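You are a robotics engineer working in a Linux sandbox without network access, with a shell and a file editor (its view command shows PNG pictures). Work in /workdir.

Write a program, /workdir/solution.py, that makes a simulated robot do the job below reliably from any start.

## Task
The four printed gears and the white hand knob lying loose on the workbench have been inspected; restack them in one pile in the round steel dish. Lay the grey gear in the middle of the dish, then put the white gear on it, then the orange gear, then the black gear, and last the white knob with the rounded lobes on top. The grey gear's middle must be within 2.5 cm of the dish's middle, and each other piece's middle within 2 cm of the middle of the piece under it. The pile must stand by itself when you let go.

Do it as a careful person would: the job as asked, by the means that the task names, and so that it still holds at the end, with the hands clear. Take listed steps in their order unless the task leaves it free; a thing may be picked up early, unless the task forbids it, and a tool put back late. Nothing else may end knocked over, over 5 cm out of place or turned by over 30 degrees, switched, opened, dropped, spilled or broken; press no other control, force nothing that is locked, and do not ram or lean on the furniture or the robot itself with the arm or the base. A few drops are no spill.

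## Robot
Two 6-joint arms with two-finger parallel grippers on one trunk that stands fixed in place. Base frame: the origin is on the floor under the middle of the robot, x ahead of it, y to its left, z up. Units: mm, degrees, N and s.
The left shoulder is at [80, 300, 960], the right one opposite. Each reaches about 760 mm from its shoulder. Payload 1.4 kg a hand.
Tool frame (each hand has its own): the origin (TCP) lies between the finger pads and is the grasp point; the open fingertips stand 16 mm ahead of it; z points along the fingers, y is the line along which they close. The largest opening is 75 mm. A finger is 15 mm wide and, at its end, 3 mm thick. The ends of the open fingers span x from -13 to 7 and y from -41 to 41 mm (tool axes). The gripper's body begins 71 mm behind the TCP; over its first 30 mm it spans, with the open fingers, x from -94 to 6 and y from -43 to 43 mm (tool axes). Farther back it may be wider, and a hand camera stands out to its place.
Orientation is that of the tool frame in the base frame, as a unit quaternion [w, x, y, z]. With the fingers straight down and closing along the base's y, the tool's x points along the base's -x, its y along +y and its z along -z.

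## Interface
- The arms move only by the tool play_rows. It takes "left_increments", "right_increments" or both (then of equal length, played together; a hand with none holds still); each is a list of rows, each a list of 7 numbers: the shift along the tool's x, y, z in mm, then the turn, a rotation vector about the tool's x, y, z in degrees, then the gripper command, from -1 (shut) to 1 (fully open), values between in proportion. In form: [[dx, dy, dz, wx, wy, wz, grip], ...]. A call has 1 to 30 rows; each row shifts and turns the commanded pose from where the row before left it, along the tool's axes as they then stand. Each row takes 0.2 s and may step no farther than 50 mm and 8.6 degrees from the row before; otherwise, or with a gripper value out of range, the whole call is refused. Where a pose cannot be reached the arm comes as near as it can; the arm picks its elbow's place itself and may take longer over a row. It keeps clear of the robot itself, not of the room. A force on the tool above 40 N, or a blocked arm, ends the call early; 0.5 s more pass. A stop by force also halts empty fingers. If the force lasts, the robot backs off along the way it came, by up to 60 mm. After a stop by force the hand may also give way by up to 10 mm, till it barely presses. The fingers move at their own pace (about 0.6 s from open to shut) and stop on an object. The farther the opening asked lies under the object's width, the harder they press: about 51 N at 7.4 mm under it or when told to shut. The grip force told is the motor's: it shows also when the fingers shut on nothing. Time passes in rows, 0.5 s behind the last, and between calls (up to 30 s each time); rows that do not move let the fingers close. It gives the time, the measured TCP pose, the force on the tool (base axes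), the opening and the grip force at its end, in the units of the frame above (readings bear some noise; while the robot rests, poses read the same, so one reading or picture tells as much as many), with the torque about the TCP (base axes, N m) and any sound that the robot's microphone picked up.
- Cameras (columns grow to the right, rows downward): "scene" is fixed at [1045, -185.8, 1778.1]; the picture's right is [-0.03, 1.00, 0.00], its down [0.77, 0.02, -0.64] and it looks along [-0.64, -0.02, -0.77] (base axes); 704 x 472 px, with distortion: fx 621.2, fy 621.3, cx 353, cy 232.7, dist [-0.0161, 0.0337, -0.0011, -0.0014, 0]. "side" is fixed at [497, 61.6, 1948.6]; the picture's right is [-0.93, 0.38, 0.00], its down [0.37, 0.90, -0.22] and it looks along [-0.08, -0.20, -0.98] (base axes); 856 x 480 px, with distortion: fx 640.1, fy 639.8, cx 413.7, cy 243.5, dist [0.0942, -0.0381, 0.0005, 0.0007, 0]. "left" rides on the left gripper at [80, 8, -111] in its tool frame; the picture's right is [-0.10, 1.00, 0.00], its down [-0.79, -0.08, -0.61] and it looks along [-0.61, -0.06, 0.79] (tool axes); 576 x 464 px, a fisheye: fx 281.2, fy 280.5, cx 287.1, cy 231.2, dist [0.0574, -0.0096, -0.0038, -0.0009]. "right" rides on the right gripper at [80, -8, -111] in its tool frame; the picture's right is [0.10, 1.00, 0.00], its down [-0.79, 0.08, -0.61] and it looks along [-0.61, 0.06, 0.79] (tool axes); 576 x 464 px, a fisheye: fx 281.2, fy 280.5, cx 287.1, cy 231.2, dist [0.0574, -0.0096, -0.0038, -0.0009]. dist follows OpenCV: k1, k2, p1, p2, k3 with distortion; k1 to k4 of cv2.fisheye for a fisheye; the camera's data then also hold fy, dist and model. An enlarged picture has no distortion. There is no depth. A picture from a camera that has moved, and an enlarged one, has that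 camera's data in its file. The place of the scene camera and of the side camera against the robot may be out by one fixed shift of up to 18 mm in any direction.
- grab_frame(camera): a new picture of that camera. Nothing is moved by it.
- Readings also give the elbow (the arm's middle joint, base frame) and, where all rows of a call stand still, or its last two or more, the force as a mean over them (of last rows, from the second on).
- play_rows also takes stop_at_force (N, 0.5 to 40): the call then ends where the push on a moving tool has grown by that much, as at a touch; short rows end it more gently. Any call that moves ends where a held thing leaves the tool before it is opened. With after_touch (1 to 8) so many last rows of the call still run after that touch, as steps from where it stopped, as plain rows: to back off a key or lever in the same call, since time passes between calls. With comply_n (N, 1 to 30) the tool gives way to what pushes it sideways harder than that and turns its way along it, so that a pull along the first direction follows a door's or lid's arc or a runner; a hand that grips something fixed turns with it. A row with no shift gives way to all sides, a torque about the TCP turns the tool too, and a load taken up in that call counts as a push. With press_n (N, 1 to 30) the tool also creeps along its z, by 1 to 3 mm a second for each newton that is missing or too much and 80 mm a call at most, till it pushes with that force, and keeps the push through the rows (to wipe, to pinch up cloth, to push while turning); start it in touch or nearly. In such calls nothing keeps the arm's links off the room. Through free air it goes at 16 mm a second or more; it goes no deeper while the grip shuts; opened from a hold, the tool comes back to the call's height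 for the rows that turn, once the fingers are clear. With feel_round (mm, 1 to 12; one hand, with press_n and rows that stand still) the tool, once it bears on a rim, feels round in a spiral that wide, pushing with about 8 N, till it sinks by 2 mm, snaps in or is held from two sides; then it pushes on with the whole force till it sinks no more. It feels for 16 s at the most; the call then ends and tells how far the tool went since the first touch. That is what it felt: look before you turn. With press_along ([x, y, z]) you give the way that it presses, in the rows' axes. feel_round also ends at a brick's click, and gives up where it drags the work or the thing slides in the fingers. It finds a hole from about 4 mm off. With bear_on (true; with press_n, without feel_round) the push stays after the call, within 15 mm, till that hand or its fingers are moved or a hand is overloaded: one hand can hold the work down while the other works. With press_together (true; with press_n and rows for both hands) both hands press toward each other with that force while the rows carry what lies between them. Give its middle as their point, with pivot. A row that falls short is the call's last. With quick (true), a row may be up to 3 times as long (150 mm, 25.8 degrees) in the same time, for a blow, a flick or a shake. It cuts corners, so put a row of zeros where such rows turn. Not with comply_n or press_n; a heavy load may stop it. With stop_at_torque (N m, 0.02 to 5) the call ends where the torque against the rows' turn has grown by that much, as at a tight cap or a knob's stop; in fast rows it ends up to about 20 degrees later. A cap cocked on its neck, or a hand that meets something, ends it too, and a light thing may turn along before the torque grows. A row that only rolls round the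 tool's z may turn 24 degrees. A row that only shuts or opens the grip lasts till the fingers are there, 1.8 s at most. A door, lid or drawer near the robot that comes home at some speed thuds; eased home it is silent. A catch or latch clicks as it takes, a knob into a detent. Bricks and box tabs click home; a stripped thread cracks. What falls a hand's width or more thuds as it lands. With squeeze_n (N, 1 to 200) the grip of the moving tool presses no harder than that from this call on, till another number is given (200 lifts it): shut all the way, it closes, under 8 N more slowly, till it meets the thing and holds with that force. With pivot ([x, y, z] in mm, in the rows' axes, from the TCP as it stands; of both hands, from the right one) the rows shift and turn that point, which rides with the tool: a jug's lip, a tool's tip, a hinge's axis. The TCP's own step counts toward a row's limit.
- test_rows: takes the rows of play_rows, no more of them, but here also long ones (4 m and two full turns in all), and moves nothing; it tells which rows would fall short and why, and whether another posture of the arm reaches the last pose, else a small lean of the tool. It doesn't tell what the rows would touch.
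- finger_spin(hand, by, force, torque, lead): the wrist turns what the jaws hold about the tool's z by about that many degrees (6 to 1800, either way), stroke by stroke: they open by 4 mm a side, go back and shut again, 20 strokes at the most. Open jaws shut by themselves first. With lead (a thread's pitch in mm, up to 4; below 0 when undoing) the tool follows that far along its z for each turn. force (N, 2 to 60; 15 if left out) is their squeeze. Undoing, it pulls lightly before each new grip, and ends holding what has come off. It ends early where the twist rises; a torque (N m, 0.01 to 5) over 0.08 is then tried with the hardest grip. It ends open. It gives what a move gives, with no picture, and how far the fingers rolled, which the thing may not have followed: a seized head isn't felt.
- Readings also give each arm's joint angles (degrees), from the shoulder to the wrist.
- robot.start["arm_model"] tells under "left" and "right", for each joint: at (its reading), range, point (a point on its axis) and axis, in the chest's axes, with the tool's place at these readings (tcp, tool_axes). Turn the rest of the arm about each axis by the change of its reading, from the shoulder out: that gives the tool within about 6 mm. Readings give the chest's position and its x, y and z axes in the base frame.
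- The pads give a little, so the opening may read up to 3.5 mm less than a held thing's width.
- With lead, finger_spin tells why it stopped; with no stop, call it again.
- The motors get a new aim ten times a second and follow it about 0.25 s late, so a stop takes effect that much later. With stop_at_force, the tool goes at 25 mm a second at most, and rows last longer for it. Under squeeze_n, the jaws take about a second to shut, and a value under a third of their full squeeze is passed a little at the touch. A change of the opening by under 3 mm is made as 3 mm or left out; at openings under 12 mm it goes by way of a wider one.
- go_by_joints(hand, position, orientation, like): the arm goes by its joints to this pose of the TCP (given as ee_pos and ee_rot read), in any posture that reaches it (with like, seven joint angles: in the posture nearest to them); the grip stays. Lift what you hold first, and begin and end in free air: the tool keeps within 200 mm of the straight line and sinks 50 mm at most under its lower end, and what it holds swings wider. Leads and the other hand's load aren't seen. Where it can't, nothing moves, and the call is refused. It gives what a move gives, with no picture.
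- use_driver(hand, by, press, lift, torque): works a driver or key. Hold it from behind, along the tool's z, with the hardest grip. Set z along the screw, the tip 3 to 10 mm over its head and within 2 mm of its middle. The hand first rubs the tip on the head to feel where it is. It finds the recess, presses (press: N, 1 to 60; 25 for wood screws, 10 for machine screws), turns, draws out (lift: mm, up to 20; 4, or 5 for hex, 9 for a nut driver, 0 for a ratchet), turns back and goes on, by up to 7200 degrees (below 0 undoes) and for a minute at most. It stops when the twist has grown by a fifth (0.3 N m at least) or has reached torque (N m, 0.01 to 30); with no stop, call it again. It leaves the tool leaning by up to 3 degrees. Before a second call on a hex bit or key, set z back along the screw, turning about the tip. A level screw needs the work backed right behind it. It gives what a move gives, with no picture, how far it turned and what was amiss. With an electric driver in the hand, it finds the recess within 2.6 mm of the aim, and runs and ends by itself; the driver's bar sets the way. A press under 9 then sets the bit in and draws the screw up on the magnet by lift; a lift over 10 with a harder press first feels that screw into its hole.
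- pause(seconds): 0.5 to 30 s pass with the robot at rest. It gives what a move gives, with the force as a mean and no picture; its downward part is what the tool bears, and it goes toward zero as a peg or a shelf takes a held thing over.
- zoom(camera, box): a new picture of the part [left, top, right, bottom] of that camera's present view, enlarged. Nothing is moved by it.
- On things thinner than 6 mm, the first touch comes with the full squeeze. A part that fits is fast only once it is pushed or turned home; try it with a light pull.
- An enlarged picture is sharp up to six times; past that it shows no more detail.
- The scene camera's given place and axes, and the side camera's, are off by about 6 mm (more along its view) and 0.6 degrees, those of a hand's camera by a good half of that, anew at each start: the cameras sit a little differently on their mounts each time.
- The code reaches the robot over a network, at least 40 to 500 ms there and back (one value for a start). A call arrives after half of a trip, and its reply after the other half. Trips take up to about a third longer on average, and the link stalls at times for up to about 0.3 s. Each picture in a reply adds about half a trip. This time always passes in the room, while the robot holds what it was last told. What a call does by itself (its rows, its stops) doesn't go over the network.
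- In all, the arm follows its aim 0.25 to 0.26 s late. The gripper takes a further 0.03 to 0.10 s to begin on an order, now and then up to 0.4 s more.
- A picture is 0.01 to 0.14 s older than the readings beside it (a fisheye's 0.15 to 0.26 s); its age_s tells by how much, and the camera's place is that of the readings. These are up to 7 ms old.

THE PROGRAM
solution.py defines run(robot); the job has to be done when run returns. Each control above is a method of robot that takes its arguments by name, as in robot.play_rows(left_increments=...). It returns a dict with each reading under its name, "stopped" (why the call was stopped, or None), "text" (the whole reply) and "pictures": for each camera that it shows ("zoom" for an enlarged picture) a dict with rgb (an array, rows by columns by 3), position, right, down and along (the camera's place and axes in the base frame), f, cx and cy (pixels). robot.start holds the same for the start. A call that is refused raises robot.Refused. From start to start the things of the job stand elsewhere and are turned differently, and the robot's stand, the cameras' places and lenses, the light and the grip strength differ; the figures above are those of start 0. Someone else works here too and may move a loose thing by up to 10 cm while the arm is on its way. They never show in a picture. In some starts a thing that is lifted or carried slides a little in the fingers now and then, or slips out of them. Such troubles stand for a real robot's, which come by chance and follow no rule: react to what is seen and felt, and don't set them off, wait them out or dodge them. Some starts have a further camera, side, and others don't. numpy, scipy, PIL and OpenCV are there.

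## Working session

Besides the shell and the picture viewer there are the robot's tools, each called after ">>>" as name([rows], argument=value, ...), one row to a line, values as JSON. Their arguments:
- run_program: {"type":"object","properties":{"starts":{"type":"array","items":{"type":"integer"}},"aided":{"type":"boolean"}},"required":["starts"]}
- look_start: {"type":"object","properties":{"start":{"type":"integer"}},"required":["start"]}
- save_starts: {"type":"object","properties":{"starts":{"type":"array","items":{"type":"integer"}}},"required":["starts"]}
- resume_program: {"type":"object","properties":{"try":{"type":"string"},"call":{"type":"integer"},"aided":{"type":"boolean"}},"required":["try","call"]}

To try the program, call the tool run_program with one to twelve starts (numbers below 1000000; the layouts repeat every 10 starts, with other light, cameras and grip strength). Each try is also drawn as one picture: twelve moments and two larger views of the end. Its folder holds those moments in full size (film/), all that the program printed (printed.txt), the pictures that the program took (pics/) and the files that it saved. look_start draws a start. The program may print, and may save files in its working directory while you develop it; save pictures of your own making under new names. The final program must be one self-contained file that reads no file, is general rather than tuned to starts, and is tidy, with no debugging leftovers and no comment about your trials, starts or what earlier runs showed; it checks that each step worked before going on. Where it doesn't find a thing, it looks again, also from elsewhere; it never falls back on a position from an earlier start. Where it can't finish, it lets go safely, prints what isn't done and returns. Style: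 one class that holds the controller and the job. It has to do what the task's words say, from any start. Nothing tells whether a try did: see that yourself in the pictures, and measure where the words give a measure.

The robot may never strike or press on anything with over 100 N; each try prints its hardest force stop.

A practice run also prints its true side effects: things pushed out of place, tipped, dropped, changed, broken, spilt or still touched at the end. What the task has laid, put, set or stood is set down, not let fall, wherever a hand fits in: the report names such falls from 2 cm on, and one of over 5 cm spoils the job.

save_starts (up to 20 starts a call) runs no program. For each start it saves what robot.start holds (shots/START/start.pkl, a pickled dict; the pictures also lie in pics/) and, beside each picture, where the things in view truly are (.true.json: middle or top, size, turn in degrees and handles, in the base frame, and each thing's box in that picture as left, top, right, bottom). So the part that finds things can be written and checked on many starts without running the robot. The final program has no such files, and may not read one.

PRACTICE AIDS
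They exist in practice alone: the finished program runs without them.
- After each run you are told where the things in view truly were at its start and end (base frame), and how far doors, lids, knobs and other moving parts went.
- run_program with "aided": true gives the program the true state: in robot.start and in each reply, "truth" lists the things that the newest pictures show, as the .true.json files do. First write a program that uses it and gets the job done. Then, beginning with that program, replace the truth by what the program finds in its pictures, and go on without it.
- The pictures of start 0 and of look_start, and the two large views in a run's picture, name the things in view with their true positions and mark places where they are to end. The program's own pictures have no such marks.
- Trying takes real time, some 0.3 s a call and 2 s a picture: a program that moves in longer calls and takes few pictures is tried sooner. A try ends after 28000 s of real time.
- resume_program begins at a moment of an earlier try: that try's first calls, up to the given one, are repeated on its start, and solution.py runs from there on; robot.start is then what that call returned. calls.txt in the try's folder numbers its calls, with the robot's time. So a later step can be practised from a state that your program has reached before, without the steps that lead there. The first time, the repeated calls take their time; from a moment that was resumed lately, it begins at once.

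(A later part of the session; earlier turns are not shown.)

```bash
cd /workdir; cat build.sh; wc -l src/*.py; cat src/a_geom.py src/zz_modes.py
```

```text
#!/bin/sh
# dev build (with logging subclass); "./build.sh final" strips the notes
cd /workdir
if [ "$1" = final ]; then cat src/[a-n]_*.py | python3 -c "
import sys,re
s=sys.stdin.read()
s=s.replace('    def note(self, *args):\n        pass\n\n','')
s=re.sub(r'^ *self\.note\(.*\n','',s,flags=re.M)
sys.stdout.write(s)" > solution.py
elif [ "$1" = modes ]; then cat src/[a-z]_*.py src/zz_modes.py > solution.py
else cat src/[a-z]_*.py > solution.py; fi
python3 -c "import ast;ast.parse(open('solution.py').read())"; python3 -m pyflakes solution.py 2>/dev/null; wc -l solution.py
  103 src/a_geom.py
   78 src/b_cam.py
  129 src/c_shape.py
  189 src/d_fit.py
   68 src/e_kin.py
   78 src/f_plan.py
  731 src/n_ctl.py
   40 src/z_dbg.py
   26 src/zz_modes.py
 1442 total
import functools
import itertools
import operator
from types import SimpleNamespace

import cv2
import numpy as np
from scipy.optimize import linear_sum_assignment
from scipy.spatial.transform import Rotation

UP = np.array([0.0, 0.0, 1.0])
BENCH = 920.0                 # height of the workbench top
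WORK_AREA = ((220, 820), (-800, 800))                                   # x and y range that is searched
ORDER = ["grey gear", "white gear", "orange gear", "black gear", "knob"]
TINTS = {"grey gear": (-0.17, -0.23), "white gear": (0.18, -0.14),      # see gear_tint
         "orange gear": (-0.35, 0.21), "black gear": (-0.80, -0.20)}
HAND_SHADE = np.array([-0.2, -0.045])                                   # how a tint differs under the hand
FULL_GAP = 75.0
LEANS = (10, 16, 22, 28, 34, 39, 43, 47, 50, 53, 55, 57)      # degrees from straight down
LOOKOUTS = ((370, 170, 30, 0), (290, 130, 12, 15), (290, 130, 12, -15))      # radius, height, lean, sweep
IMPOSSIBLE = 20.0             # the cost of a pose that is out of reach or blocked
REGRIP_COST = 2.0             # what setting a piece down for a new grip has to save
FIRST = operator.itemgetter(0)


# ---------------------------------------------------------------- poses (4 x 4, mm)

def unit(v):
    return v / (np.linalg.norm(v, axis=-1, keepdims=True) + 1e-12)


def turn(vector):
    """Rotation matrix of a rotation vector given in degrees."""
    return Rotation.from_rotvec(np.asarray(vector, float), degrees=True).as_matrix()


def turn_vector(matrix):
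    return Rotation.from_matrix(matrix).as_rotvec(degrees=True)


def turn_between(a, b):
    """The smallest rotation that takes direction a to direction b."""
    return turn(unit(np.cross(a, b)) * angle_between(a, b))


def angle_between(a, b):
    return float(np.degrees(np.arctan2(np.linalg.norm(np.cross(a, b)), np.dot(a, b))))


def wrap(angle, period=360.0):
    return (angle + period / 2) % period - period / 2


def bearing(v):
    return float(np.degrees(np.arctan2(v[1], v[0])))


def make_pose(position=(0, 0, 0), rotation=np.eye(3)):
    pose = np.eye(4)
    pose[:3, :3], pose[:3, 3] = rotation, position
    return pose


def inverse(pose):
    return make_pose(-pose[:3, :3].T @ pose[:3, 3], pose[:3, :3].T)


def apply(pose, points):
    return np.asarray(points, float) @ pose[:3, :3].T + pose[:3, 3]


def shifted(pose, shift):
    return make_pose(pose[:3, 3] + shift, pose[:3, :3])


def turned(pose, rotation):
    """The pose turned about its own origin by a rotation given in base axes."""
    return make_pose(pose[:3, 3], rotation @ pose[:3, :3])


def blend(a, b, share):
    rotation = a[:3, :3] @ turn(share * turn_vector(a[:3, :3].T @ b[:3, :3]))
    return make_pose(a[:3, 3] + share * (b[:3, 3] - a[:3, 3]), rotation)


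def level_distance(a, b):
    return float(np.linalg.norm(a[:2, 3] - b[:2, 3]))


def heading_of(tool):
    return bearing(np.cross(tool[:3, 1], UP))


def unspun(pose):
    """The pose without its turn about its own z axis."""
    return make_pose(pose[:3, 3], turn_between(UP, pose[:3, 2]))


def tool_rotation(heading, lean):
    """Fingers that close along a level line and lean from straight down toward a heading."""
    return turn([0, 0, heading]) @ turn([0, -lean, 0]) @ np.diag([-1.0, 1.0, -1.0])



GREYS=[(505,-297),(544,-22),(475,-361),(544,165),(487,-319),(465,-371),(481,-325),(554,-305),(553,-346),(524,-353)]
MODES={1:dict(drag=['black gear','knob']),3:dict(drag=['white gear','black gear']),7:dict(drag=['black gear','knob']),0:dict(hide=['white gear','knob','black gear']),4:dict(hide=['dish','grey gear','orange gear']),
 5:dict(relay=['orange gear','knob']),6:dict(fail='orange gear'),8:dict(drop={'white gear':.3,'knob':.3}),9:dict(drop={'grey gear':.9,'black gear':.4}),2:dict(drop={'grey gear':.3,'orange gear':.5})}
_Dbg=Dbg
class Dbg(_Dbg):
    def __init__(s,robot):
        super().__init__(robot);g=[t for t in s.truth if t['name']=='printed gear'][0]['centre'][:2]
        s.mode=MODES.get(int(np.argmin(np.linalg.norm(np.array(GREYS)-g,axis=1))),{});s.cameras.pop('side',None)
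    def pick(s,name):
        if name in s.mode.get('drag',[]): s.mode['drag'].remove(name);return None
        arm=super().pick(name)
        if arm and name in s.mode.get('relay',[]):
            s.mode['relay'].remove(name);c,spot=s.handiest(name,s.free_spots(name),lambda spot:s.plan_release(arm,spot)[0]);s.note('relay',name,None,make_pose(spot),c);s.set_aside(arm,spot);return super().pick(name)
        return arm
    def draw_near(s,name): super().draw_near(name);s.overview('scene')
    def search(s,camera):
        super().search(camera)
        if camera in s.cameras and not s.pile:
            for n in s.mode.get('hide',[]): s.poses.pop(n,None)
    def seat(s,arm):
        if s.mode.get('fail')==arm.load: raise RuntimeError('test')
        if arm.load in s.mode.get('drop',{}):
            k=s.mode['drop'].pop(arm.load);s.travel(arm,blend(shifted(s.tool(arm),40*UP),shifted(s.plan_release(arm,s.pile_top()[1],2.0)[1],32*UP),k))
            s.set_opening(arm,30);s.set_opening(arm,0);raise RuntimeError('test drop')
        super().seat(arm)
```

```bash
cd /workdir; cat src/n_ctl.py
```

```text
# ---------------------------------------------------------------- the robot and the job

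class GearStacker:
    """Keeps a map of the things in the scene camera's frame, and locates each hand in that map by what
    its own camera sees. A step that fails raises RuntimeError, and the job goes on from a fresh survey."""

    def __init__(self, robot):
        self.robot, self.reading = robot, robot.start
        self.cameras = [name for name in ("scene", "side") if name in robot.start["pictures"]]
        self.offsets = {}
        self.arms = [self.make_arm("left", 1), self.make_arm("right", -1)]
        self.poses = {}
        self.pile = []
        self.bench_spots = []

    def make_arm(self, name, side):
        start = self.robot.start
        chest = make_pose(start["chest position"], np.array(start["chest axes"]).T)
        arm = SimpleNamespace(name=name, side=side, linkage=make_linkage(start["arm_model"][name], chest),
                              shift=np.zeros(3), doubted_shift=np.zeros(3), twist=np.eye(4), opening=FULL_GAP,
                              load=None, in_hand=None, origin=None, mount_support=0.0, anchored=False, parked=False)
        arm.command = self.read_pose(arm)
        picture = start["pictures"][name]
        arm.mount = inverse(arm.command) @ make_pose(picture["position"], camera_axes(picture).T)
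        return arm

    # ---- readings

    def read_pose(self, arm):
        w, x, y, z = self.reading[f"{arm.name}_ee_rot"]
        return make_pose(self.reading[f"{arm.name}_ee_pos"], Rotation.from_quat([x, y, z, w]).as_matrix())

    def tool(self, arm):
        return self.as_mapped(arm, self.read_pose(arm))

    @staticmethod
    def as_mapped(arm, read):
        """The tool's pose in the map when the arm reads a pose."""
        return shifted(read @ arm.twist, arm.shift)

    @staticmethod
    def as_read(arm, tool):
        """The pose that the arm reads when its tool is at a pose of the map."""
        return shifted(tool, -arm.shift) @ inverse(arm.twist)

    def gap(self, arm):
        return self.reading[f"{arm.name}_finger_gap"]

    def obstacles(self, *leave_out):
        tubes = [obstacle(SHAPES[name], pose) for name, pose in self.poses.items() if name not in leave_out]
        return np.array(tubes).reshape(-1, 5)

    @staticmethod
    def bulk(arm):
        """Points on the hand and on what it holds, in the tool frame."""
        if not arm.load:
            return hand_points(arm.side, arm.opening)
        shape = SHAPES[arm.load]
        return np.vstack([hand_points(arm.side, 2 * shape.hub_radius), apply(arm.in_hand, shape.edges[::6, :3])])

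    # ---- moving

    def play(self, arm, commands, rest=0):
        """Leads the commanded pose through some poses that lie no more than a row apart."""
        commands = list(commands)
        commands += [commands[-1] if commands else arm.command] * rest
        grip = 2 * arm.opening / FULL_GAP - 1
        arm.parked = False
        self.offsets.pop(arm.name, None)
        for first in range(0, len(commands), 30):
            chain = [arm.command] + commands[first:first + 30]
            steps = [inverse(a) @ b for a, b in zip(chain, chain[1:])]
            rows = [np.r_[step[:3, 3], turn_vector(step[:3, :3]), grip].tolist() for step in steps]
            self.reading = self.robot.play_rows(**{f"{arm.name}_increments": rows})
            if self.reading["stopped"]:
                arm.command = self.read_pose(arm)
                raise RuntimeError(f"the {arm.name} arm stopped: {self.reading['stopped']}")
            arm.command = chain[-1]

    def set_opening(self, arm, opening):
        arm.opening = opening
        self.play(arm, [], rest=1)

    def reachable(self, arm, pose, spare):
        return self.as_mapped(arm, within_reach(arm.linkage, self.as_read(arm, pose), spare))

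    def move(self, arm, *waypoints, pace=18.0):
        """Goes straight from one pose of the map to the next, at `pace` mm a row, easing in and out."""
        chain = [arm.command] + [within_reach(arm.linkage, self.as_read(arm, pose)) for pose in waypoints]
        errors = np.array([pose_error(a, b) for a, b in zip(chain, chain[1:])])
        swings = abs(np.diff([joint_angles(arm.linkage, pose)[0] for pose in chain], axis=0)).max(1)
        rows = np.max([np.linalg.norm(errors[:, :3], axis=1) / pace, np.linalg.norm(errors[:, 3:], axis=1) / 4, swings / 4], 0)
        marks = np.r_[0, np.cumsum(rows + 1e-6)]
        eased = np.sin(np.linspace(0, np.pi / 2, int(marks[-1]) + 3)[1:]) ** 2
        places = np.interp(marks[-1] * eased, marks, range(len(chain)))
        legs = np.minimum(places.astype(int), len(rows) - 1)
        self.play(arm, [within_reach(arm.linkage, blend(chain[leg], chain[leg + 1], place - leg))
                        for leg, place in zip(legs, places)])

    def travel(self, arm, goal, margin=25.0):
        """Goes to a pose, or as low over it as is safe, rising over whatever is in the way."""
        start, bulk, obstacles = self.tool(arm), self.bulk(arm), self.obstacles()
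        error = pose_error(start, goal)
        length = np.linalg.norm(error[:2]) + 2.5 * np.linalg.norm(error[3:])
        floor = BENCH + 15 + (DISH.height if length > 60 else 0)
        shares = np.linspace(0, 1, int(length / 12) + 2)
        path = [blend(start, goal, share) for share in shares]
        for _ in range(2):
            clouds = [apply(pose, bulk) for pose in path]
            lifts = np.array([max(lift_to_clear(cloud, obstacles, margin), floor - cloud[:, 2].min()) for cloud in clouds])
            lifts = (lifts - 1.2 * length * abs(shares[:, None] - shares)).max(1)
            path = [self.reachable(arm, shifted(pose, lift * UP), 7.0) for pose, lift in zip(path, lifts)]
        self.move(arm, *path)

    def nudge(self, arm, error):
        """Changes the tool's pose by a little (mm and degrees, base axes) without the shoulder joint."""
        angles = joint_angles(arm.linkage, arm.command)[0]
        count = int(max(np.linalg.norm(error[:3]) / 6, np.linalg.norm(error[:2]) / 3, np.linalg.norm(error[3:]) / 2)) + 1
        commands = []
        for _ in range(count):
            angles = angles + np.clip(fine_step(arm.linkage, angles, error / count), -3, 3)
            commands.append(within_reach(arm.linkage, tool_pose(arm.linkage, angles)))
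            angles = joint_angles(arm.linkage, commands[-1])[0]
        self.play(arm, commands)

    def align(self, arm, goal):
        """Nudges the tool until it stands at a pose in free air."""
        for _ in range(8):
            tool = self.tool(arm)
            error = pose_error(tool, goal)
            roll = error[3:] @ np.cross(tool[:3, 1], UP)
            if np.linalg.norm(error[:2]) < 1.5 and abs(error[2]) < 6 and abs(roll) < 1:
                return
            self.nudge(arm, error * [1, 1, 0.6, 1, 1, 1])

    def lower(self, arm, goal):
        """Nudges the tool down to a position, or until something has clearly held it back."""
        held_back = 0.0
        for _ in range(16):
            before = self.tool(arm)[:3, 3]
            left = before[2] - goal[2]
            if left < 0.6 + 0.15 * held_back or held_back > 14:
                return
            step = max(0.5 * left, min(left + 0.7, 3.0))
            self.nudge(arm, np.r_[0.8 * (goal - before)[:2], -step, 0, 0, 0])
            held_back = max(0.0, held_back + step + self.tool(arm)[2, 3] - before[2])

    def rise(self, arm, height):
        """Nudges the tool straight up by at least that height."""
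        goal = self.tool(arm)[2, 3] + height
        for _ in range(4):
            left = goal - self.tool(arm)[2, 3]
            if left > 0:
                self.nudge(arm, np.r_[0, 0, left + 7, 0, 0, 0])

    def park(self, arm, choice=0):
        """Draws an arm back to where it hides the least from the scene camera."""
        eye = self.lens("scene")["position"]
        watched = np.array([pose[:3, 3] for pose in self.poses.values()] or bench_grid(200) * [1, 0.15, 1])
        options = []
        for heading in arm.side * np.array([35.0, 55.0, 75.0]):
            pose = make_pose(arm.linkage.column + turn([0, 0, heading]) @ [270, 0, 70], tool_rotation(heading, 15))
            options.append((-min(sight_gaps(arm_balls(arm.linkage, pose), watched, eye).min(), 110), pose))
        self.travel(arm, sorted(options, key=lambda option: option[0])[choice % len(options)][1], margin=35)
        arm.parked = True

    # ---- pictures

    def arm_of(self, camera):
        return next((arm for arm in self.arms if arm.name == camera), None)

    def placed(self, camera, picture):
        """A picture with its camera's place and axes as they stand in the map."""
        arm = self.arm_of(camera)
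        if arm:
            right, down, along, position = (self.tool(arm) @ arm.mount)[:3].T
            picture = dict(picture, position=position, right=right, down=down, along=along)
        return dict(picture, position=np.add(picture["position"], self.offsets.get(camera, 0.0)))

    def lens(self, camera):
        return self.placed(camera, self.robot.start["pictures"][camera])

    def overview(self, camera):
        return self.placed(camera, self.robot.grab_frame(camera=camera)["pictures"][camera])

    def close_up(self, camera, centres, radius):
        """An enlarged picture of what lies within a radius of some points."""
        lens = self.lens(camera)
        ball = radius * unit(np.array(list(itertools.product((-1, 0, 1), repeat=3)), float))
        pixels = project(lens, (np.reshape(centres, (-1, 1, 3)) + ball).reshape(-1, 3))
        size = np.array(lens["rgb"].shape[1::-1])
        low = np.clip(pixels.min(0), 0, size - 40)
        high = np.clip(pixels.max(0), low + 40, size)
        reply = self.robot.zoom(camera=camera, box=np.r_[low, high].astype(int).tolist())
        return self.placed(camera, reply["pictures"]["zoom"])

    def screens(self, name, arm=None):
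        """A test for which points of a thing are hidden from an arm's camera, or else from a fixed one."""
        bodies = [(SHAPES[other], pose) for other, pose in self.poses.items() if other != name]
        if arm and arm.load not in (None, name):
            bodies.append((SHAPES[arm.load], self.tool(arm) @ arm.in_hand))
        balls = np.vstack([arm_balls(each.linkage, self.read_pose(each)) + each.shift for each in self.arms])
        tool = self.tool(arm) if arm else None

        def hide(points, eye):
            if not len(points):
                return np.zeros(0, bool)
            hidden = hidden_by_fingers(tool, self.gap(arm), points, eye) if arm else sight_gaps(balls, points, eye) < 35
            for shape, pose in bodies:
                if sight_gaps(middle(shape, pose)[None], points, eye).min() < shape.radius + 8:
                    hidden |= hidden_by(shape, pose, points, eye)
            return hidden
        return hide

    # ---- making the map

    def find_on_bench(self, camera, name, guess, reach):
        """Looks closely for a thing that stands on the bench near a guess. Returns its pose or None."""
        shape = SHAPES[name]
        picture = self.close_up(camera, middle(shape, guess), shape.radius + reach + 30)
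        pose, support = fit_shape(picture, shape, guess, reach, hide=self.screens(name, self.arm_of(camera)), slack=STANDING)
        self.note("bench", name, picture, pose, support)
        if support < 0.36 or min(np.linalg.norm(pose[:3, 3] - arm.linkage.column) for arm in self.arms) > (
                680 if shape is DISH else 850):
            return None
        pose = turned(pose, turn_between(pose[:3, 2], UP))
        on_bench, in_dish = (at_height(pose, shape, picture["position"], level + shape.height / 2)
                             for level in (BENCH, BENCH + DISH.floor))
        if shape is not DISH and "dish" in self.poses and level_distance(in_dish, self.poses["dish"]) < DISH.wall:
            return in_dish
        self.bench_spots.append(on_bench[:3, 3])
        return on_bench

    def is_known(self, pose, eye):
        """Whether the line of sight to a pose leads to a piece that is in the map already."""
        middles = [middle(SHAPES[name], self.poses[name]) for name in ORDER if name in self.poses]
        return bool(middles) and sight_gaps(np.array(middles), middle(GEAR, pose)[None], eye)[0] < 22

    def register(self, camera):
        """Shifts a camera in the map so that it agrees on a known thing near the middle of its view."""
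        lens = self.lens(camera)
        standing = [name for name in self.poses if name not in self.pile]
        standing.sort(key=lambda name: angle_between(self.poses[name][:3, 3] - lens["position"], lens["along"]))
        for name in standing[:3]:
            seen = self.find_on_bench(camera, name, self.poses[name], 40)
            if seen is not None and level_distance(seen, self.poses[name]) < 55:
                self.offsets[camera] = self.offsets.get(camera, 0) + (self.poses[name] - seen)[:3, 3]
                return

    def search(self, camera):
        """Adds to the map those missing things that a camera shows on the bench."""
        if camera != "scene":
            self.register(camera)
        picture = self.overview(camera)
        dishes, knobs, gears = bench_candidates(picture, [DISH, KNOB, GEAR])
        for names, candidates in ((["dish"], dishes[:3]), (["knob"], knobs[:4]), (list(TINTS), gears[:10])):
            names = [name for name in names if name not in self.poses]
            found = []
            for guess in candidates:
                if len(found) < len(names) and (names == ["dish"] or not self.is_known(guess, picture["position"])):
                    pose = self.find_on_bench(camera, names[0], guess, 12)
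                    if pose is not None and all(level_distance(pose, other) > 35 for other in found):
                        found.append(pose)
            misfit = np.zeros((len(found), len(names)))
            if found and names[0] in TINTS:
                spots, hide = [pose[:3, 3] for pose in found], self.screens(None, self.arm_of(camera))
                misfit = np.array([tint_misfits(gear_tint(picture, pose, spots, hide), names) for pose in found])
            for i, j in zip(*linear_sum_assignment(misfit)):
                self.note("tint", names[j], None, found[i], misfit[i, j])
                if misfit[i, j] < 20:
                    self.poses[names[j]] = found[i]

    def is_on_pile(self, camera, name):
        shape, known = SHAPES[name], self.poses[name]
        if camera != "scene":
            self.register(camera)
        picture = self.close_up(camera, middle(shape, known), 70)
        pose, support = fit_shape(picture, shape, known, 8, hide=self.screens(name), slack=STANDING)
        self.note("pile", name, picture, pose, support)
        aside = sight_gaps(middle(shape, known)[None], middle(shape, pose)[None], picture["position"])[0]
        self.note("aside", name, None, pose, aside)
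        return support > 0.3 and aside < 9
< truncated lines 283-438 >
...name, lean][1]

    def plan_release(self, arm, spot, care=1.0):
        """The best (cost, tool pose) that stands the held piece level at a spot."""
        level = inverse(arm.in_hand)
        under = [name for name in self.pile if level_distance(self.poses[name], make_pose(spot)) < 30]
        return self.best_heading(
            arm, spot, lambda heading: make_pose(spot, turn([0, 0, heading - heading_of(level)])) @ level,
            hand_points(arm.side, 40), self.obstacles(*under), care)

    def free_spots(self, name):
        """Spots with room for a piece, between the places where things were seen to stand on the bench."""
        hull = cv2.convexHull(np.float32([spot[:2] for spot in self.bench_spots]))
        grid = itertools.product(*(np.arange(low, high, 25.0) for low, high in zip(hull.min(0)[0], hull.max(0)[0])))
        solid = self.obstacles(name)
        solid[:, 2] = -np.inf
        spots = np.array([(x, y, BENCH) for x, y in grid if cv2.pointPolygonTest(hull, (x, y), True) > -10]).reshape(-1, 3)
        return spots[obstacle_gaps(spots, solid)[0].min(1) > SHAPES[name].radius + 14]

    def resting_spot(self, arm):
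        """A free spot for the held piece, near to where it was taken from."""
        spots = sorted(self.free_spots(arm.load), key=lambda spot: np.linalg.norm(spot - arm.origin))
        return min(spots[:8], key=lambda spot: self.plan_release(arm, spot)[0], default=arm.origin)

    def handiest(self, name, spots, cost_of):
        """Of some spots, each with a cost of bringing a piece there, the one from which it is stacked
        most easily. Returns the whole cost and the spot."""
        stacking, best = self.stacking_costs(name), (np.inf, None)
        for cost, spot in sorted(((cost_of(spot), spot) for spot in spots), key=FIRST):
            if cost + min(stacking.values()) + 0.5 < best[0] and cost < IMPOSSIBLE:
                taking = self.grip_options(name, make_pose(spot))
                best = min(best, (cost + min(taking[key][0] + stacking[key] for key in taking), spot), key=FIRST)
        return best

    def plan_press(self, name, arms):
        """The best (cost, arm, tool pose) for pressing shut fingertips on the hub of a far piece."""
        top, obstacles, options = apply(self.poses[name], SHAPES[name].height * UP), self.obstacles(name), []
        for arm, lean, roll in itertools.product(arms, (40, 50, 56, 60, 64, 67, 70), (-80, -55, 55, 80)):
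            cost, tool = self.best_heading(arm, top, lambda heading: hub_press(top, heading, lean, roll),
                                           hand_points(arm.side, 0), obstacles)
            options.append((cost, arm, tool))
        return min(options, key=FIRST)

    def plan_slide(self, name, arm, press):
        """The spot to which a piece is best slid with the tool pressed on it, or None."""
        start, bulk, obstacles = self.poses[name][:3, 3], hand_points(arm.side, 0), self.obstacles(name)

        def cost_of(spot):
            way = np.outer(np.linspace(0.2, 1, 5), (spot - start) * [1, 1, 0])
            if obstacle_gaps(start + way, obstacles)[0].min() < SHAPES[name].radius + 4:
                return np.inf
            return np.linalg.norm(way[-1]) / 50 + max(
                self.awkwardness(arm, shifted(press, shift), bulk, obstacles, 0.0) for shift in way)
        spots = [spot for spot in self.free_spots(name) if 20 < np.linalg.norm(spot - start) < 180]
        return self.handiest(name, spots, cost_of)[1]

    def pile_top(self):
        """The thing that the next piece goes on, and the spot where its foot goes."""
        name = self.pile[-1] if self.pile else "dish"
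        return name, apply(self.poses[name], (SHAPES[name].height if self.pile else DISH.floor) * UP)

    # ---- taking a piece

    def visit(self, arm, name, pose):
        """Brings the open hand to a pose over a piece, and finds out from there where it is."""
        for other in self.arms:
            if other is not arm and not other.parked:
                self.park(other)
        arm.opening = FULL_GAP
        self.travel(arm, pose, margin=30)
        picture = self.calibrate(arm, self.hand_picture(arm, name, 80))
        seen, found = self.sight(arm, picture, name, 36 if arm.anchored else 50), name
        if name in TINTS:
            gears = [gear for gear in TINTS if gear in self.poses]
            tint = gear_tint(picture, seen, [seen[:3, 3]], self.screens(name, arm)) - HAND_SHADE
            found = gears[np.argmin(tint_misfits(tint, gears) - 4 * (np.array(gears) == name))]
            self.note("shade", found, None, make_pose([*100 * tint, 0]), tint_misfits(tint, [name])[0])
        self.anchor(arm, found, seen)
        if found != name:
            self.locate(arm, self.placed(arm.name, picture), name, 20)

    def draw_near(self, name):
        """Slides a piece that cannot be gripped where it is to a better spot, with a fingertip on its hub."""
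        _, arm, press = self.plan_press(name, self.arms)
        self.visit(arm, name, shifted(press, 50 * UP))
        cost, _, press = self.plan_press(name, [arm])
        self.note("plan", name, None, press, cost)
        spot = self.plan_slide(name, arm, press) if cost < 5 * IMPOSSIBLE else None
        if spot is None:
            raise RuntimeError(f"the {name} is out of reach")
        arm.opening = 0.0
        self.travel(arm, shifted(press, 30 * UP), margin=12)
        self.move(arm, shifted(press, 18 * UP))
        self.locate(arm, self.hand_picture(arm, name), name, 12)
        aim = shifted(press, pose_error(self.tool(arm), press)[:3] * [1, 1, 0])
        for _ in range(4):
            self.move(arm, aim, pace=5)
            aim = shifted(aim, -7 * UP)
            if self.tool(arm)[2, 3] < press[2, 3] + 5:
                break
        slide = (spot - self.poses[name][:3, 3]) * [1, 1, 0]
        self.note("slide", name, None, make_pose(slide), 0)
        self.move(arm, aim, shifted(aim, slide), pace=5)
        self.poses[name] = shifted(self.poses[name], slide)
        self.move(arm, shifted(press, slide + 40 * UP))

    def reach_hub(self, arm, name):
        """Lowers the open fingers onto a piece's face, either side of its hub. Tells whether they are there."""
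        shape, frame = SHAPES[name], unspun(self.poses[name])
        tool = inverse(frame) @ self.tool(arm)
        grip = frame @ hub_grip(shape, heading_of(tool), angle_between(tool[:3, 2], -UP))
        self.align(arm, shifted(grip, (shape.height - shape.body_top + 6) * UP))
        self.lower(arm, grip[:3, 3] - UP)
        self.locate(arm, self.hand_picture(arm, name), name, 8)
        in_hand = inverse(self.tool(arm)) @ self.poses[name]
        self.note("grip", name, None, in_hand, hub_share(shape, in_hand))
        return hub_share(shape, in_hand) >= 0.7 and abs(apply(in_hand, shape.height * UP)[1]) < 4

    def pick(self, name):
        """Takes a piece by its hub and lifts it. Returns the arm, or None if it cannot be gripped there."""
        shape = SHAPES[name]
        hub = shape.height - shape.body_top
        cost, arm, grip = self.plan_grip(name, self.arms)
        self.note("plan", name, None, grip, cost)
        if cost < 4 * IMPOSSIBLE:
            self.visit(arm, name, shifted(grip, 55 * UP))
            cost, _, grip = self.plan_grip(name, [arm])
            self.note("plan", name, None, grip, cost)
        if cost > IMPOSSIBLE / 2:
            return None
        arm.opening = 2 * shape.hub_radius + 18
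        self.travel(arm, shifted(grip, (hub + 26) * UP), margin=12)
        self.move(arm, shifted(grip, (hub + 12) * UP))
        self.locate(arm, self.hand_picture(arm, name), name, 12)
        for _ in range(4):
            if self.reach_hub(arm, name):
                self.set_opening(arm, 0.0)
                if abs(self.gap(arm) - 2 * shape.hub_radius + 1) < 3:
                    arm.load, arm.origin = name, self.poses[name][:3, 3]
                    arm.in_hand = inverse(self.tool(arm)) @ self.poses.pop(name)
                    self.rise(arm, 6)
                    self.inspect_load(arm, self.hand_picture(arm))
                    return arm
                self.set_opening(arm, 2 * shape.hub_radius + 18)
            self.rise(arm, hub)
        raise RuntimeError(f"the fingers did not get round the hub of the {name}")

    # ---- setting a piece down

    def bring_over(self, arm, spot, height):
        """Nudges the held piece to stand level at a height over a spot."""
        held = self.tool(arm) @ arm.in_hand
        rotation = turn_between(held[:3, 2], UP)
        self.align(arm, turned(shifted(self.tool(arm), spot + height * UP - held[:3, 3]), rotation))

    def set_on(self, arm, spot):
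        self.lower(arm, self.tool(arm)[:3, 3] + spot - (self.tool(arm) @ arm.in_hand)[:3, 3])

    def let_go(self, arm, level):
        """Frees the piece that now stands on a level. The fingers open wide only when off its face."""
        shape, held = SHAPES[arm.load], self.tool(arm) @ arm.in_hand
        self.poses[arm.load] = make_pose([*held[:2, 3], level], turn_between(held[:3, 2], UP) @ held[:3, :3])
        arm.load = None
        self.set_opening(arm, 2 * shape.hub_radius + 4)
        self.rise(arm, 3)
        arm.opening += 14
        self.rise(arm, max(1.0, level + shape.height + 22 - self.tool(arm)[2, 3]))

    def set_aside(self, arm, spot):
        """Sets the held piece down on a free spot."""
        goal = self.plan_release(arm, spot)[1]
        self.travel(arm, shifted(goal, 30 * UP))
        self.move(arm, shifted(goal, 20 * UP))
        self.bring_over(arm, spot, 12)
        self.set_on(arm, spot - 10 * UP)
        self.let_go(arm, spot[2])

    def look_down(self, arm, base, reach):
        """Measures both the held piece and the thing that it goes on. Returns the piece's pose."""
        self.inspect_load(arm, self.locate(arm, self.hand_picture(arm, base, 45 + reach), base, reach))
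        return self.tool(arm) @ arm.in_hand

    def seat(self, arm):
        """Stands the held piece on the pile, and returns once it is seen to rest there, centred and level."""
        base, spot = self.pile_top()
        self.travel(arm, shifted(self.plan_release(arm, spot, 2.0)[1], 32 * UP))
        self.look_down(arm, base, 36)
        for attempt in range(6):
            if attempt % 2 == 0:
                goal = self.plan_release(arm, spot, 2.0)[1]
                self.travel(arm, shifted(goal, 24 * UP), margin=12)
                self.move(arm, shifted(goal, 18 * UP))
                self.look_down(arm, base, 10)
            self.bring_over(arm, spot, 10)
            self.set_on(arm, spot)
            held = self.look_down(arm, base, 8)
            offset, gap = np.linalg.norm(held[:2, 3] - spot[:2]), held[2, 3] - spot[2]
            self.note("down", arm.load, None, shifted(held, -spot), angle_between(held[:3, 2], UP))
            leeway = (1 + attempt / 5) * (1 if self.pile else 2)
            if offset < 2.2 * leeway and gap < 1.0 * leeway and angle_between(held[:3, 2], UP) < 3 * leeway:
                return
            self.rise(arm, 5)
        raise RuntimeError(f"the {arm.load} did not come to rest on the {base}")

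    def stack(self, arm):
        """Puts the held piece on the pile. Returns how far it then stands from the middle of what is under it."""
        name, (base, spot) = arm.load, self.pile_top()
        self.seat(arm)
        self.pile.append(name)
        self.let_go(arm, spot[2])
        picture = self.locate(arm, self.hand_picture(arm, base, 62), name, 10)
        seen, support = fit_shape(picture, SHAPES[base], self.poses[base], 10, hide=self.screens(base, arm), slack=LEVEL)
        self.note("under", base, picture, seen, support)
        if support > 0.28:
            self.poses[name] = shifted(self.poses[name], (self.poses[base] - seen)[:3, 3] * [1, 1, 0])
        return level_distance(self.poses[name], self.poses[base])

    # ---- the job

    def advance(self):
        """Takes the next piece a step further: nearer, to a spot for a better grip, or onto the pile."""
        name = ORDER[len(self.pile)]
        arm = next((arm for arm in self.arms if arm.load), None) or self.pick(name)
        if arm is None:
            self.draw_near(name)
            return
        direct = self.plan_release(arm, self.pile_top()[1], 2.0)[0]
        self.note("direct", name, None, np.eye(4), direct)
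        if direct > min(self.stacking_costs(name).values()) + REGRIP_COST:
            cost, spot = self.handiest(name, self.free_spots(name), lambda spot: self.plan_release(arm, spot)[0])
            self.note("relay", name, None, make_pose(spot), cost)
            if cost < direct:
                self.set_aside(arm, spot)
                return
        if direct > 2 * IMPOSSIBLE:
            raise RuntimeError("the pile is out of reach")
        if self.stack(arm) > (7 if len(self.pile) > 1 else 15):
            self.pile.pop()

    def lift_hands(self):
        """Lifts the hands clear of the bench, with nothing in them but a piece that is still held."""
        self.reading = self.robot.pause(seconds=1.0)
        for arm in self.arms:
            if arm.load and self.gap(arm) < 8:
                print(f"The {arm.load} slipped out of the fingers.")
                arm.load = None
            if not arm.load and self.gap(arm) > arm.opening + 8:
                self.set_opening(arm, min(FULL_GAP, self.gap(arm) + 12))
            if not arm.parked:
                self.move(arm, shifted(self.tool(arm), max(10.0, BENCH + 95 - self.tool(arm)[2, 3]) * UP))

    def work(self):
        """Surveys the bench and stacks what is left. Tells whether the survey showed the finished pile."""
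        self.survey()
        if self.pile == ORDER:
            return True
        for _ in range(2 * len(ORDER)):
            if self.pile != ORDER:
                self.advance()
        return False

    def withdraw(self):
        for arm in self.arms:
            if arm.load:
                self.set_aside(arm, self.resting_spot(arm))
            self.park(arm)
        return True

    def persist(self, step, attempts):
        """Repeats a step, each time from lifted hands, until it tells that it is done."""
        for _ in range(attempts):
            try:
                self.lift_hands()
                if step():
                    return True
            except (RuntimeError, self.robot.Refused) as setback:
                print(f"Setback: {setback}.")
                self.note("setback", None, None, None, 0)
        return False

    def note(self, *args):
        pass

    def run(self):
        if self.persist(self.work, 10):
            print("Done: the pile stands in the dish.")
            return
        self.persist(self.withdraw, 2)
        left = ORDER[len(self.pile):]
        print("Not done: " + (f"still to be stacked: {', '.join(left)}." if left else "the last check of the pile."))


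def run(robot):
    GearStacker(robot).run()
```

```bash
cd /workdir; sed -n 280,440p src/n_ctl.py
```

```text
        aside = sight_gaps(middle(shape, known)[None], middle(shape, pose)[None], picture["position"])[0]
        self.note("aside", name, None, pose, aside)
        return support > 0.3 and aside < 9

    def check_pile(self):
        """Follows the pile if its dish was moved, and strikes off the pieces that are no longer seen on it."""
        dish = self.find_on_bench("scene", "dish", self.poses["dish"], 100)
        if dish is not None and level_distance(dish, self.poses["dish"]) > 8:
            shift = (dish - self.poses["dish"])[:3, 3]
            self.poses.update({name: shifted(self.poses[name], shift) for name in ["dish"] + self.pile})
        while self.pile and not any(self.is_on_pile(camera, self.pile[-1]) for camera in self.cameras):
            del self.poses[self.pile.pop()]

    def search_by_hand(self, wanted):
        """Looks over the near and the far part of the bench with the hands' cameras, till nothing is missing."""
        target = np.mean(self.bench_spots or bench_grid(200), 0)
        for arm in sorted(self.arms, key=lambda arm: -arm.side * target[1]):
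            for radius, height, lean, sweep in LOOKOUTS:
                if wanted - set(self.poses):
                    heading = np.clip(bearing(target - arm.linkage.column) + sweep, -40, 40)
                    place = arm.linkage.column + turn([0, 0, heading]) @ [radius, 0, height]
                    arm.opening = FULL_GAP
                    self.travel(arm, make_pose(place, tool_rotation(heading, lean)), margin=35)
                    self.calibrate(arm, self.hand_picture(arm, radius=75))
                    self.search(arm.name)
            if not arm.parked:
                self.park(arm)

    def survey(self):
        """Draws the arms back and makes a fresh map. For what is missing it looks again: with the other
        cameras, and with the arms elsewhere."""
        for choice in range(3):
            for arm in self.arms:
                if arm.load and choice:
                    self.set_aside(arm, self.resting_spot(arm))
                if arm.load:
                    self.travel(arm, shifted(self.plan_release(arm, self.resting_spot(arm))[1], 45 * UP))
                elif choice or not arm.parked:
                    self.park(arm, choice)
            if self.pile:
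                self.check_pile()
            earlier, self.poses = self.poses, {name: self.poses[name] for name in self.pile + ["dish"] * bool(self.pile)}
            held = [arm.load for arm in self.arms if arm.load]
            wanted = {"dish", *([] if held else ORDER if choice < 2 else ORDER[:len(self.pile) + 1])}
            for camera in self.cameras:
                if wanted - set(self.poses):
                    self.search(camera)
            if choice == 1:
                self.search_by_hand(wanted)
            missing = wanted - set(self.poses)
            self.poses = {name: pose for name, pose in {**earlier, **self.poses}.items() if name not in held}
            if not missing:
                return
        raise RuntimeError("not found: " + ", ".join(missing))

    # ---- looking with the hands' cameras

    def calibrate(self, arm, picture):
        """Corrects where the camera sits on the hand by the outline of the fingers."""
        tool = self.tool(arm)
        seen, support = fit_fingers(picture, tool, self.gap(arm))
        self.note("fingers", None, picture, inverse(tool) @ seen, support)
        if support > max(0.45, arm.mount_support):
            arm.mount, arm.mount_support = inverse(seen) @ tool @ arm.mount, support
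        return self.placed(arm.name, picture)

    def hand_picture(self, arm, name=None, radius=55.0):
        """A close picture of the fingertips and a thing of the map, once the arm has come to rest."""
        self.reading = self.robot.pause(seconds=0.5)
        centres = [self.tool(arm)[:3, 3]]
        if name:
            spread = circle(max(1.0, SHAPES[name].radius - 35))
            centres += list(middle(SHAPES[name], self.poses[name]) + np.pad(spread, ((0, 0), (0, 1))))
        return self.close_up(arm.name, centres, radius)

    def sight(self, arm, picture, name, reach):
        """The pose at which a hand's camera sees a thing of the map."""
        shape, known = SHAPES[name], self.poses[name]
        seen, support = fit_shape(picture, shape, known, reach, depth=reach, tilt=4 * (reach > 20 and shape is not DISH),
                                  hide=self.screens(name, arm), slack=LEVEL if shape is DISH else LOOSE)
        self.note("locate", name, picture, seen, support)
        if support < 0.28 or angle_between(seen[:3, 2], known[:3, 2]) > 12:
            raise RuntimeError(f"the {name} is not where it was")
        return seen

    def anchor(self, arm, name, seen):
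        """Corrects where the hand is in the map by where it sees a thing of the map. A large correction
        rather means that the thing was moved: it counts only when a new map bears it out."""
        known, tool, read = self.poses[name], self.tool(arm), self.read_pose(arm)
        rotation = turn_between(seen[:3, 2], known[:3, 2])
        shift = known[:3, 3] + rotation @ (tool - seen)[:3, 3] - read[:3, 3]
        change, doubt, size = np.linalg.norm([shift - arm.shift, shift - arm.doubted_shift, shift], axis=1)
        if size > 60 or (change > 30 and doubt > 12):
            arm.doubted_shift = shift
            raise RuntimeError(f"the {name} seems to have been moved")
        arm.shift, arm.twist = shift, make_pose(rotation=read[:3, :3].T @ rotation @ tool[:3, :3])
        arm.anchored = True
        for other in self.arms:
            if not other.anchored:
                other.shift = shift
        self.poses[name] = make_pose(known[:3, 3], rotation @ seen[:3, :3])

    def locate(self, arm, picture, name, reach):
        """Anchors the hand on a thing in its picture, and returns the picture as it then stands in the map."""
        self.anchor(arm, name, self.sight(arm, picture, name, reach))
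        return self.placed(arm.name, picture)

    def inspect_load(self, arm, picture):
        """Measures how the held piece sits in the fingers, searching wider if it has slid."""
        tool = self.tool(arm)
        for reach, tilt, needed in ((6, 4, 0.42), (14, 32, 0.3)):
            seen, support = fit_shape(picture, SHAPES[arm.load], tool @ arm.in_hand, reach, reach, tilt,
                                      hide=self.screens(arm.load, arm))
            self.note("load", arm.load, picture, seen, support)
            if support > needed:
                arm.in_hand = inverse(tool) @ seen
                return
        raise RuntimeError(f"the {arm.load} is not seen in the fingers")

    # ---- planning

    def awkwardness(self, arm, tool, bulk, obstacles, care):
        """The cost of working at a pose: under 2 with room to spare, over 20 where it is out of reach or
        blocked. A stretched arm places the tool less well, which counts `care` times."""
        angles, stretch = joint_angles(arm.linkage, self.as_read(arm, shifted(tool, 8 * UP)))
        travel_left = np.minimum(angles - arm.linkage.limits[:, 0], arm.linkage.limits[:, 1] - angles).min()
        points = apply(tool, bulk)
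        return (care * 10 / max(stretch, 1.0) + tightness(stretch, 5) + tightness(travel_left - 2, 5)
                + tightness(clearance(points, obstacles), 11) + tightness(points[bulk[:, 2] < -40, 2].min() - BENCH, 7))

    def best_heading(self, arm, spot, tool_at, bulk, obstacles, care=1.0):
        """The best (cost, tool pose) of those that `tool_at(heading)` gives around the way to a spot."""
        best = np.inf, None
        for offset in (0, -12, 12, -24, 24, -36, 36, -48, 48, -60, 60, -75, 75):
            if (offset / 70) ** 2 < best[0]:
                tool = tool_at(bearing(spot - arm.linkage.column) + offset)
                cost = self.awkwardness(arm, tool, bulk, obstacles, care) + (offset / 70) ** 2
                best = min(best, (cost, tool), key=FIRST)
        return best

    def grip_options(self, name, pose, care=1.0, leave_out=()):
        """For each arm and lean, the best (cost, tool pose) for holding a piece at a pose by its hub."""
        shape, frame, obstacles = SHAPES[name], unspun(pose), self.obstacles(name, *leave_out)
        return {(arm.name, lean): self.best_heading(
            arm, frame[:3, 3], lambda heading: frame @ hub_grip(shape, heading, lean),
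            hand_points(arm.side, 2 * shape.hub_radius + 18), obstacles, care) for arm in self.arms for lean in LEANS}

    def stacking_costs(self, name):
        """For each arm and lean, the cost of putting a piece on the pile with that grip."""
        options = self.grip_options(name, make_pose(self.pile_top()[1]), 2.0, self.pile)
        return {key: cost + ((key[1] - 24) / 40) ** 2 for key, (cost, _) in options.items()}

    def plan_grip(self, name, arms):
        """The cost of taking a piece, with the arm and tool pose that suit both that and the pile."""
        taking, stacking = self.grip_options(name, self.poses[name]), self.stacking_costs(name)
        regrip = min(stacking.values()) + REGRIP_COST
        arm, lean = min(itertools.product(arms, LEANS), key=lambda choice: (
            taking[choice[0].name, choice[1]][0] + min(stacking[choice[0].name, choice[1]], regrip + 3)))
        return taking[arm.name, lean][0], arm, taking[arm.name, lean][1]

    def plan_release(self, arm, spot, care=1.0):
```

```bash
cd /workdir; sed -i 's/(290, 130, 12, 15), (290, 130, 12, -15)/(290, 110, 12, 15), (290, 110, 12, -15)/' src/a_geom.py; sed -i "s/s.cameras.pop('side',None)/s.cameras=['scene']/" src/zz_modes.py; cat src/z_dbg.py; cat sumry.py; ./build.sh modes
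```

```text
import pickle,time,traceback
np.set_printoptions(precision=1,suppress=True,linewidth=200)
class Dbg(GearStacker):
    def __init__(s,robot):
        s.f=open('log.txt','w');s.notes=[];s.nudges=[];s.truth=robot.start.get('truth');s.n=0
        for m in('play_rows','zoom','grab_frame','go_by_joints','pause'):
            def w(f):
                def g(**k):
                    s.n+=1;r=f(**k)
                    if r.get('truth') and k.get('camera')=='scene' and 'box' not in k: s.truth=r['truth'];s.log('TRUTH',[(*map(int,t['centre']),t['tilt']) for t in s.truth if t['name'][:7] in('printed','scrap d')])
                    if r.get('stopped'): s.log('STOPPED',r['stopped'],r['text'][:300])
                    return r
                return g
            setattr(s,'_'+m,w(getattr(robot,m)))
        super().__init__(SimpleNamespace(start=robot.start,Refused=robot.Refused,play_rows=s._play_rows,zoom=s._zoom,grab_frame=s._grab_frame,go_by_joints=s._go_by_joints,pause=s._pause))
    def log(s,*a): print(s.n,round(s.reading['clock']),*a,file=s.f,flush=True)
    def note(s,tag,name,pic,pose,support):
        if tag=='setback':
            s.log('SETBACK',traceback.format_exc().splitlines()[-1]);s.overview('scene');return
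        arm=[a for a in s.arms if pic is not None and np.linalg.norm(pic['position']-s.tool(a)[:3,3])<200]
        ex=''
        if tag=='plan': ex=f'lean {angle_between(pose[:3,2],-UP):.0f} head {bearing(pose[:3,2]):.0f}'
        elif tag=='load': ex=f'inhand {apply(inverse(s.tool(arm[0])),apply(pose,[0,0,17]))} tilt {turn_vector(turn_between(UP,pose[:3,2]))[:2]} gap {s.gap(arm[0])}'
        elif pic is not None and name in s.poses: ex=f'd {pose[:3,3]-s.poses[name][:3,3]} tilt {turn_vector(turn_between(UP,pose[:3,2]))[:2]}'
        s.log(tag,name,pose[:3,3],round(float(support),2),ex,f'#{len(s.notes)}' if pic is not None and name else '')
        if pic is not None and name:
            e=visible_edges(SHAPES[name],pose,np.asarray(pic['position'],float),s.screens(name,arm[0] if arm else None))
            s.notes.append(dict(tag=tag,name=name,pic=dict(pic,rgb=cv2.imencode('.png',pic['rgb'])[1]),pose=pose,support=support,edges=e,poses=dict(s.poses),n=s.n,
                arm=arm and dict(tool=s.tool(arm[0]),gap=s.gap(arm[0]),load=arm[0].load,in_hand=arm[0].in_hand)))
    def nudge(s,arm,error):
        t=s.tool(arm);super().nudge(arm,error);s.log('   nudge',error[:3],'got',pose_error(t,s.tool(arm))[:3],'F',s.reading[arm.name+'_ft_force'],'J3',s.reading[arm.name+'_joint angles'][3])
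    def move(s,arm,*w,**k):
        super().move(arm,*w,**k);s.log('  move',arm.name,w[-1][:3,3],'err',-pose_error(s.tool(arm),w[-1]))
def run(robot):
    d=Dbg(robot)
    try: d.run()
    except Exception: print(traceback.format_exc()[-600:])
    pickle.dump(d.nudges,open('nudges.pkl','wb'));pickle.dump(d.notes,open('notes.pkl','wb'));print('pile',len(d.pile),'calls',d.n)
import re,glob,sys,numpy as np
V=lambda s:np.array(s.split(),float)
for d in sorted(glob.glob(f'runs/{sys.argv[1]}_*')):
    T=open(d+'/log.txt').read();f=lambda tag:[(n,V(p),float(s),r) for n,p,s,r in re.findall(r'\d '+tag+r' (.*?) \[(.*?)\] (\S+)(.*)',T)]
    mn=lambda tag:'%.2f %s'%min([(s,n[:2]) for n,p,s,r in f(tag) if s>.28 or tag!='locate'] or [(9,'')])
    tr=[np.array(eval(x)) for x in re.findall(r'TRUTH (.*)',T)];tr=[t for t in tr if len(t)==6]
    mv=[(i,*map(int,(b-a)[i][:2]),int(b[i][3])) for a,b in zip(tr,tr[1:]) for i in range(6) if abs(b-a)[i].max()>5 and (i==1 or b[i][2]<940)]
    und=[round(float(np.linalg.norm(V(re.search(r'\[(.*?)\]',r)[1])[:2])),1) for n,p,s,r in f('under')]
    print(d[14:],'loc',mn('locate'),'load',mn('load'),'fing',[s for n,p,s,r in f('fingers') if s<.6],'grips',len(f('grip')),'downs',len(f('down')),'und',und,'aside',[s for n,p,s,r in f('aside')],'plan',max(s for n,p,s,r in f('plan')),*[f'{k}x{T.count(k)}' for k in('SETBACK','STOPPED','slide','relay') if k in T],mv or '')
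1442 solution.py
```

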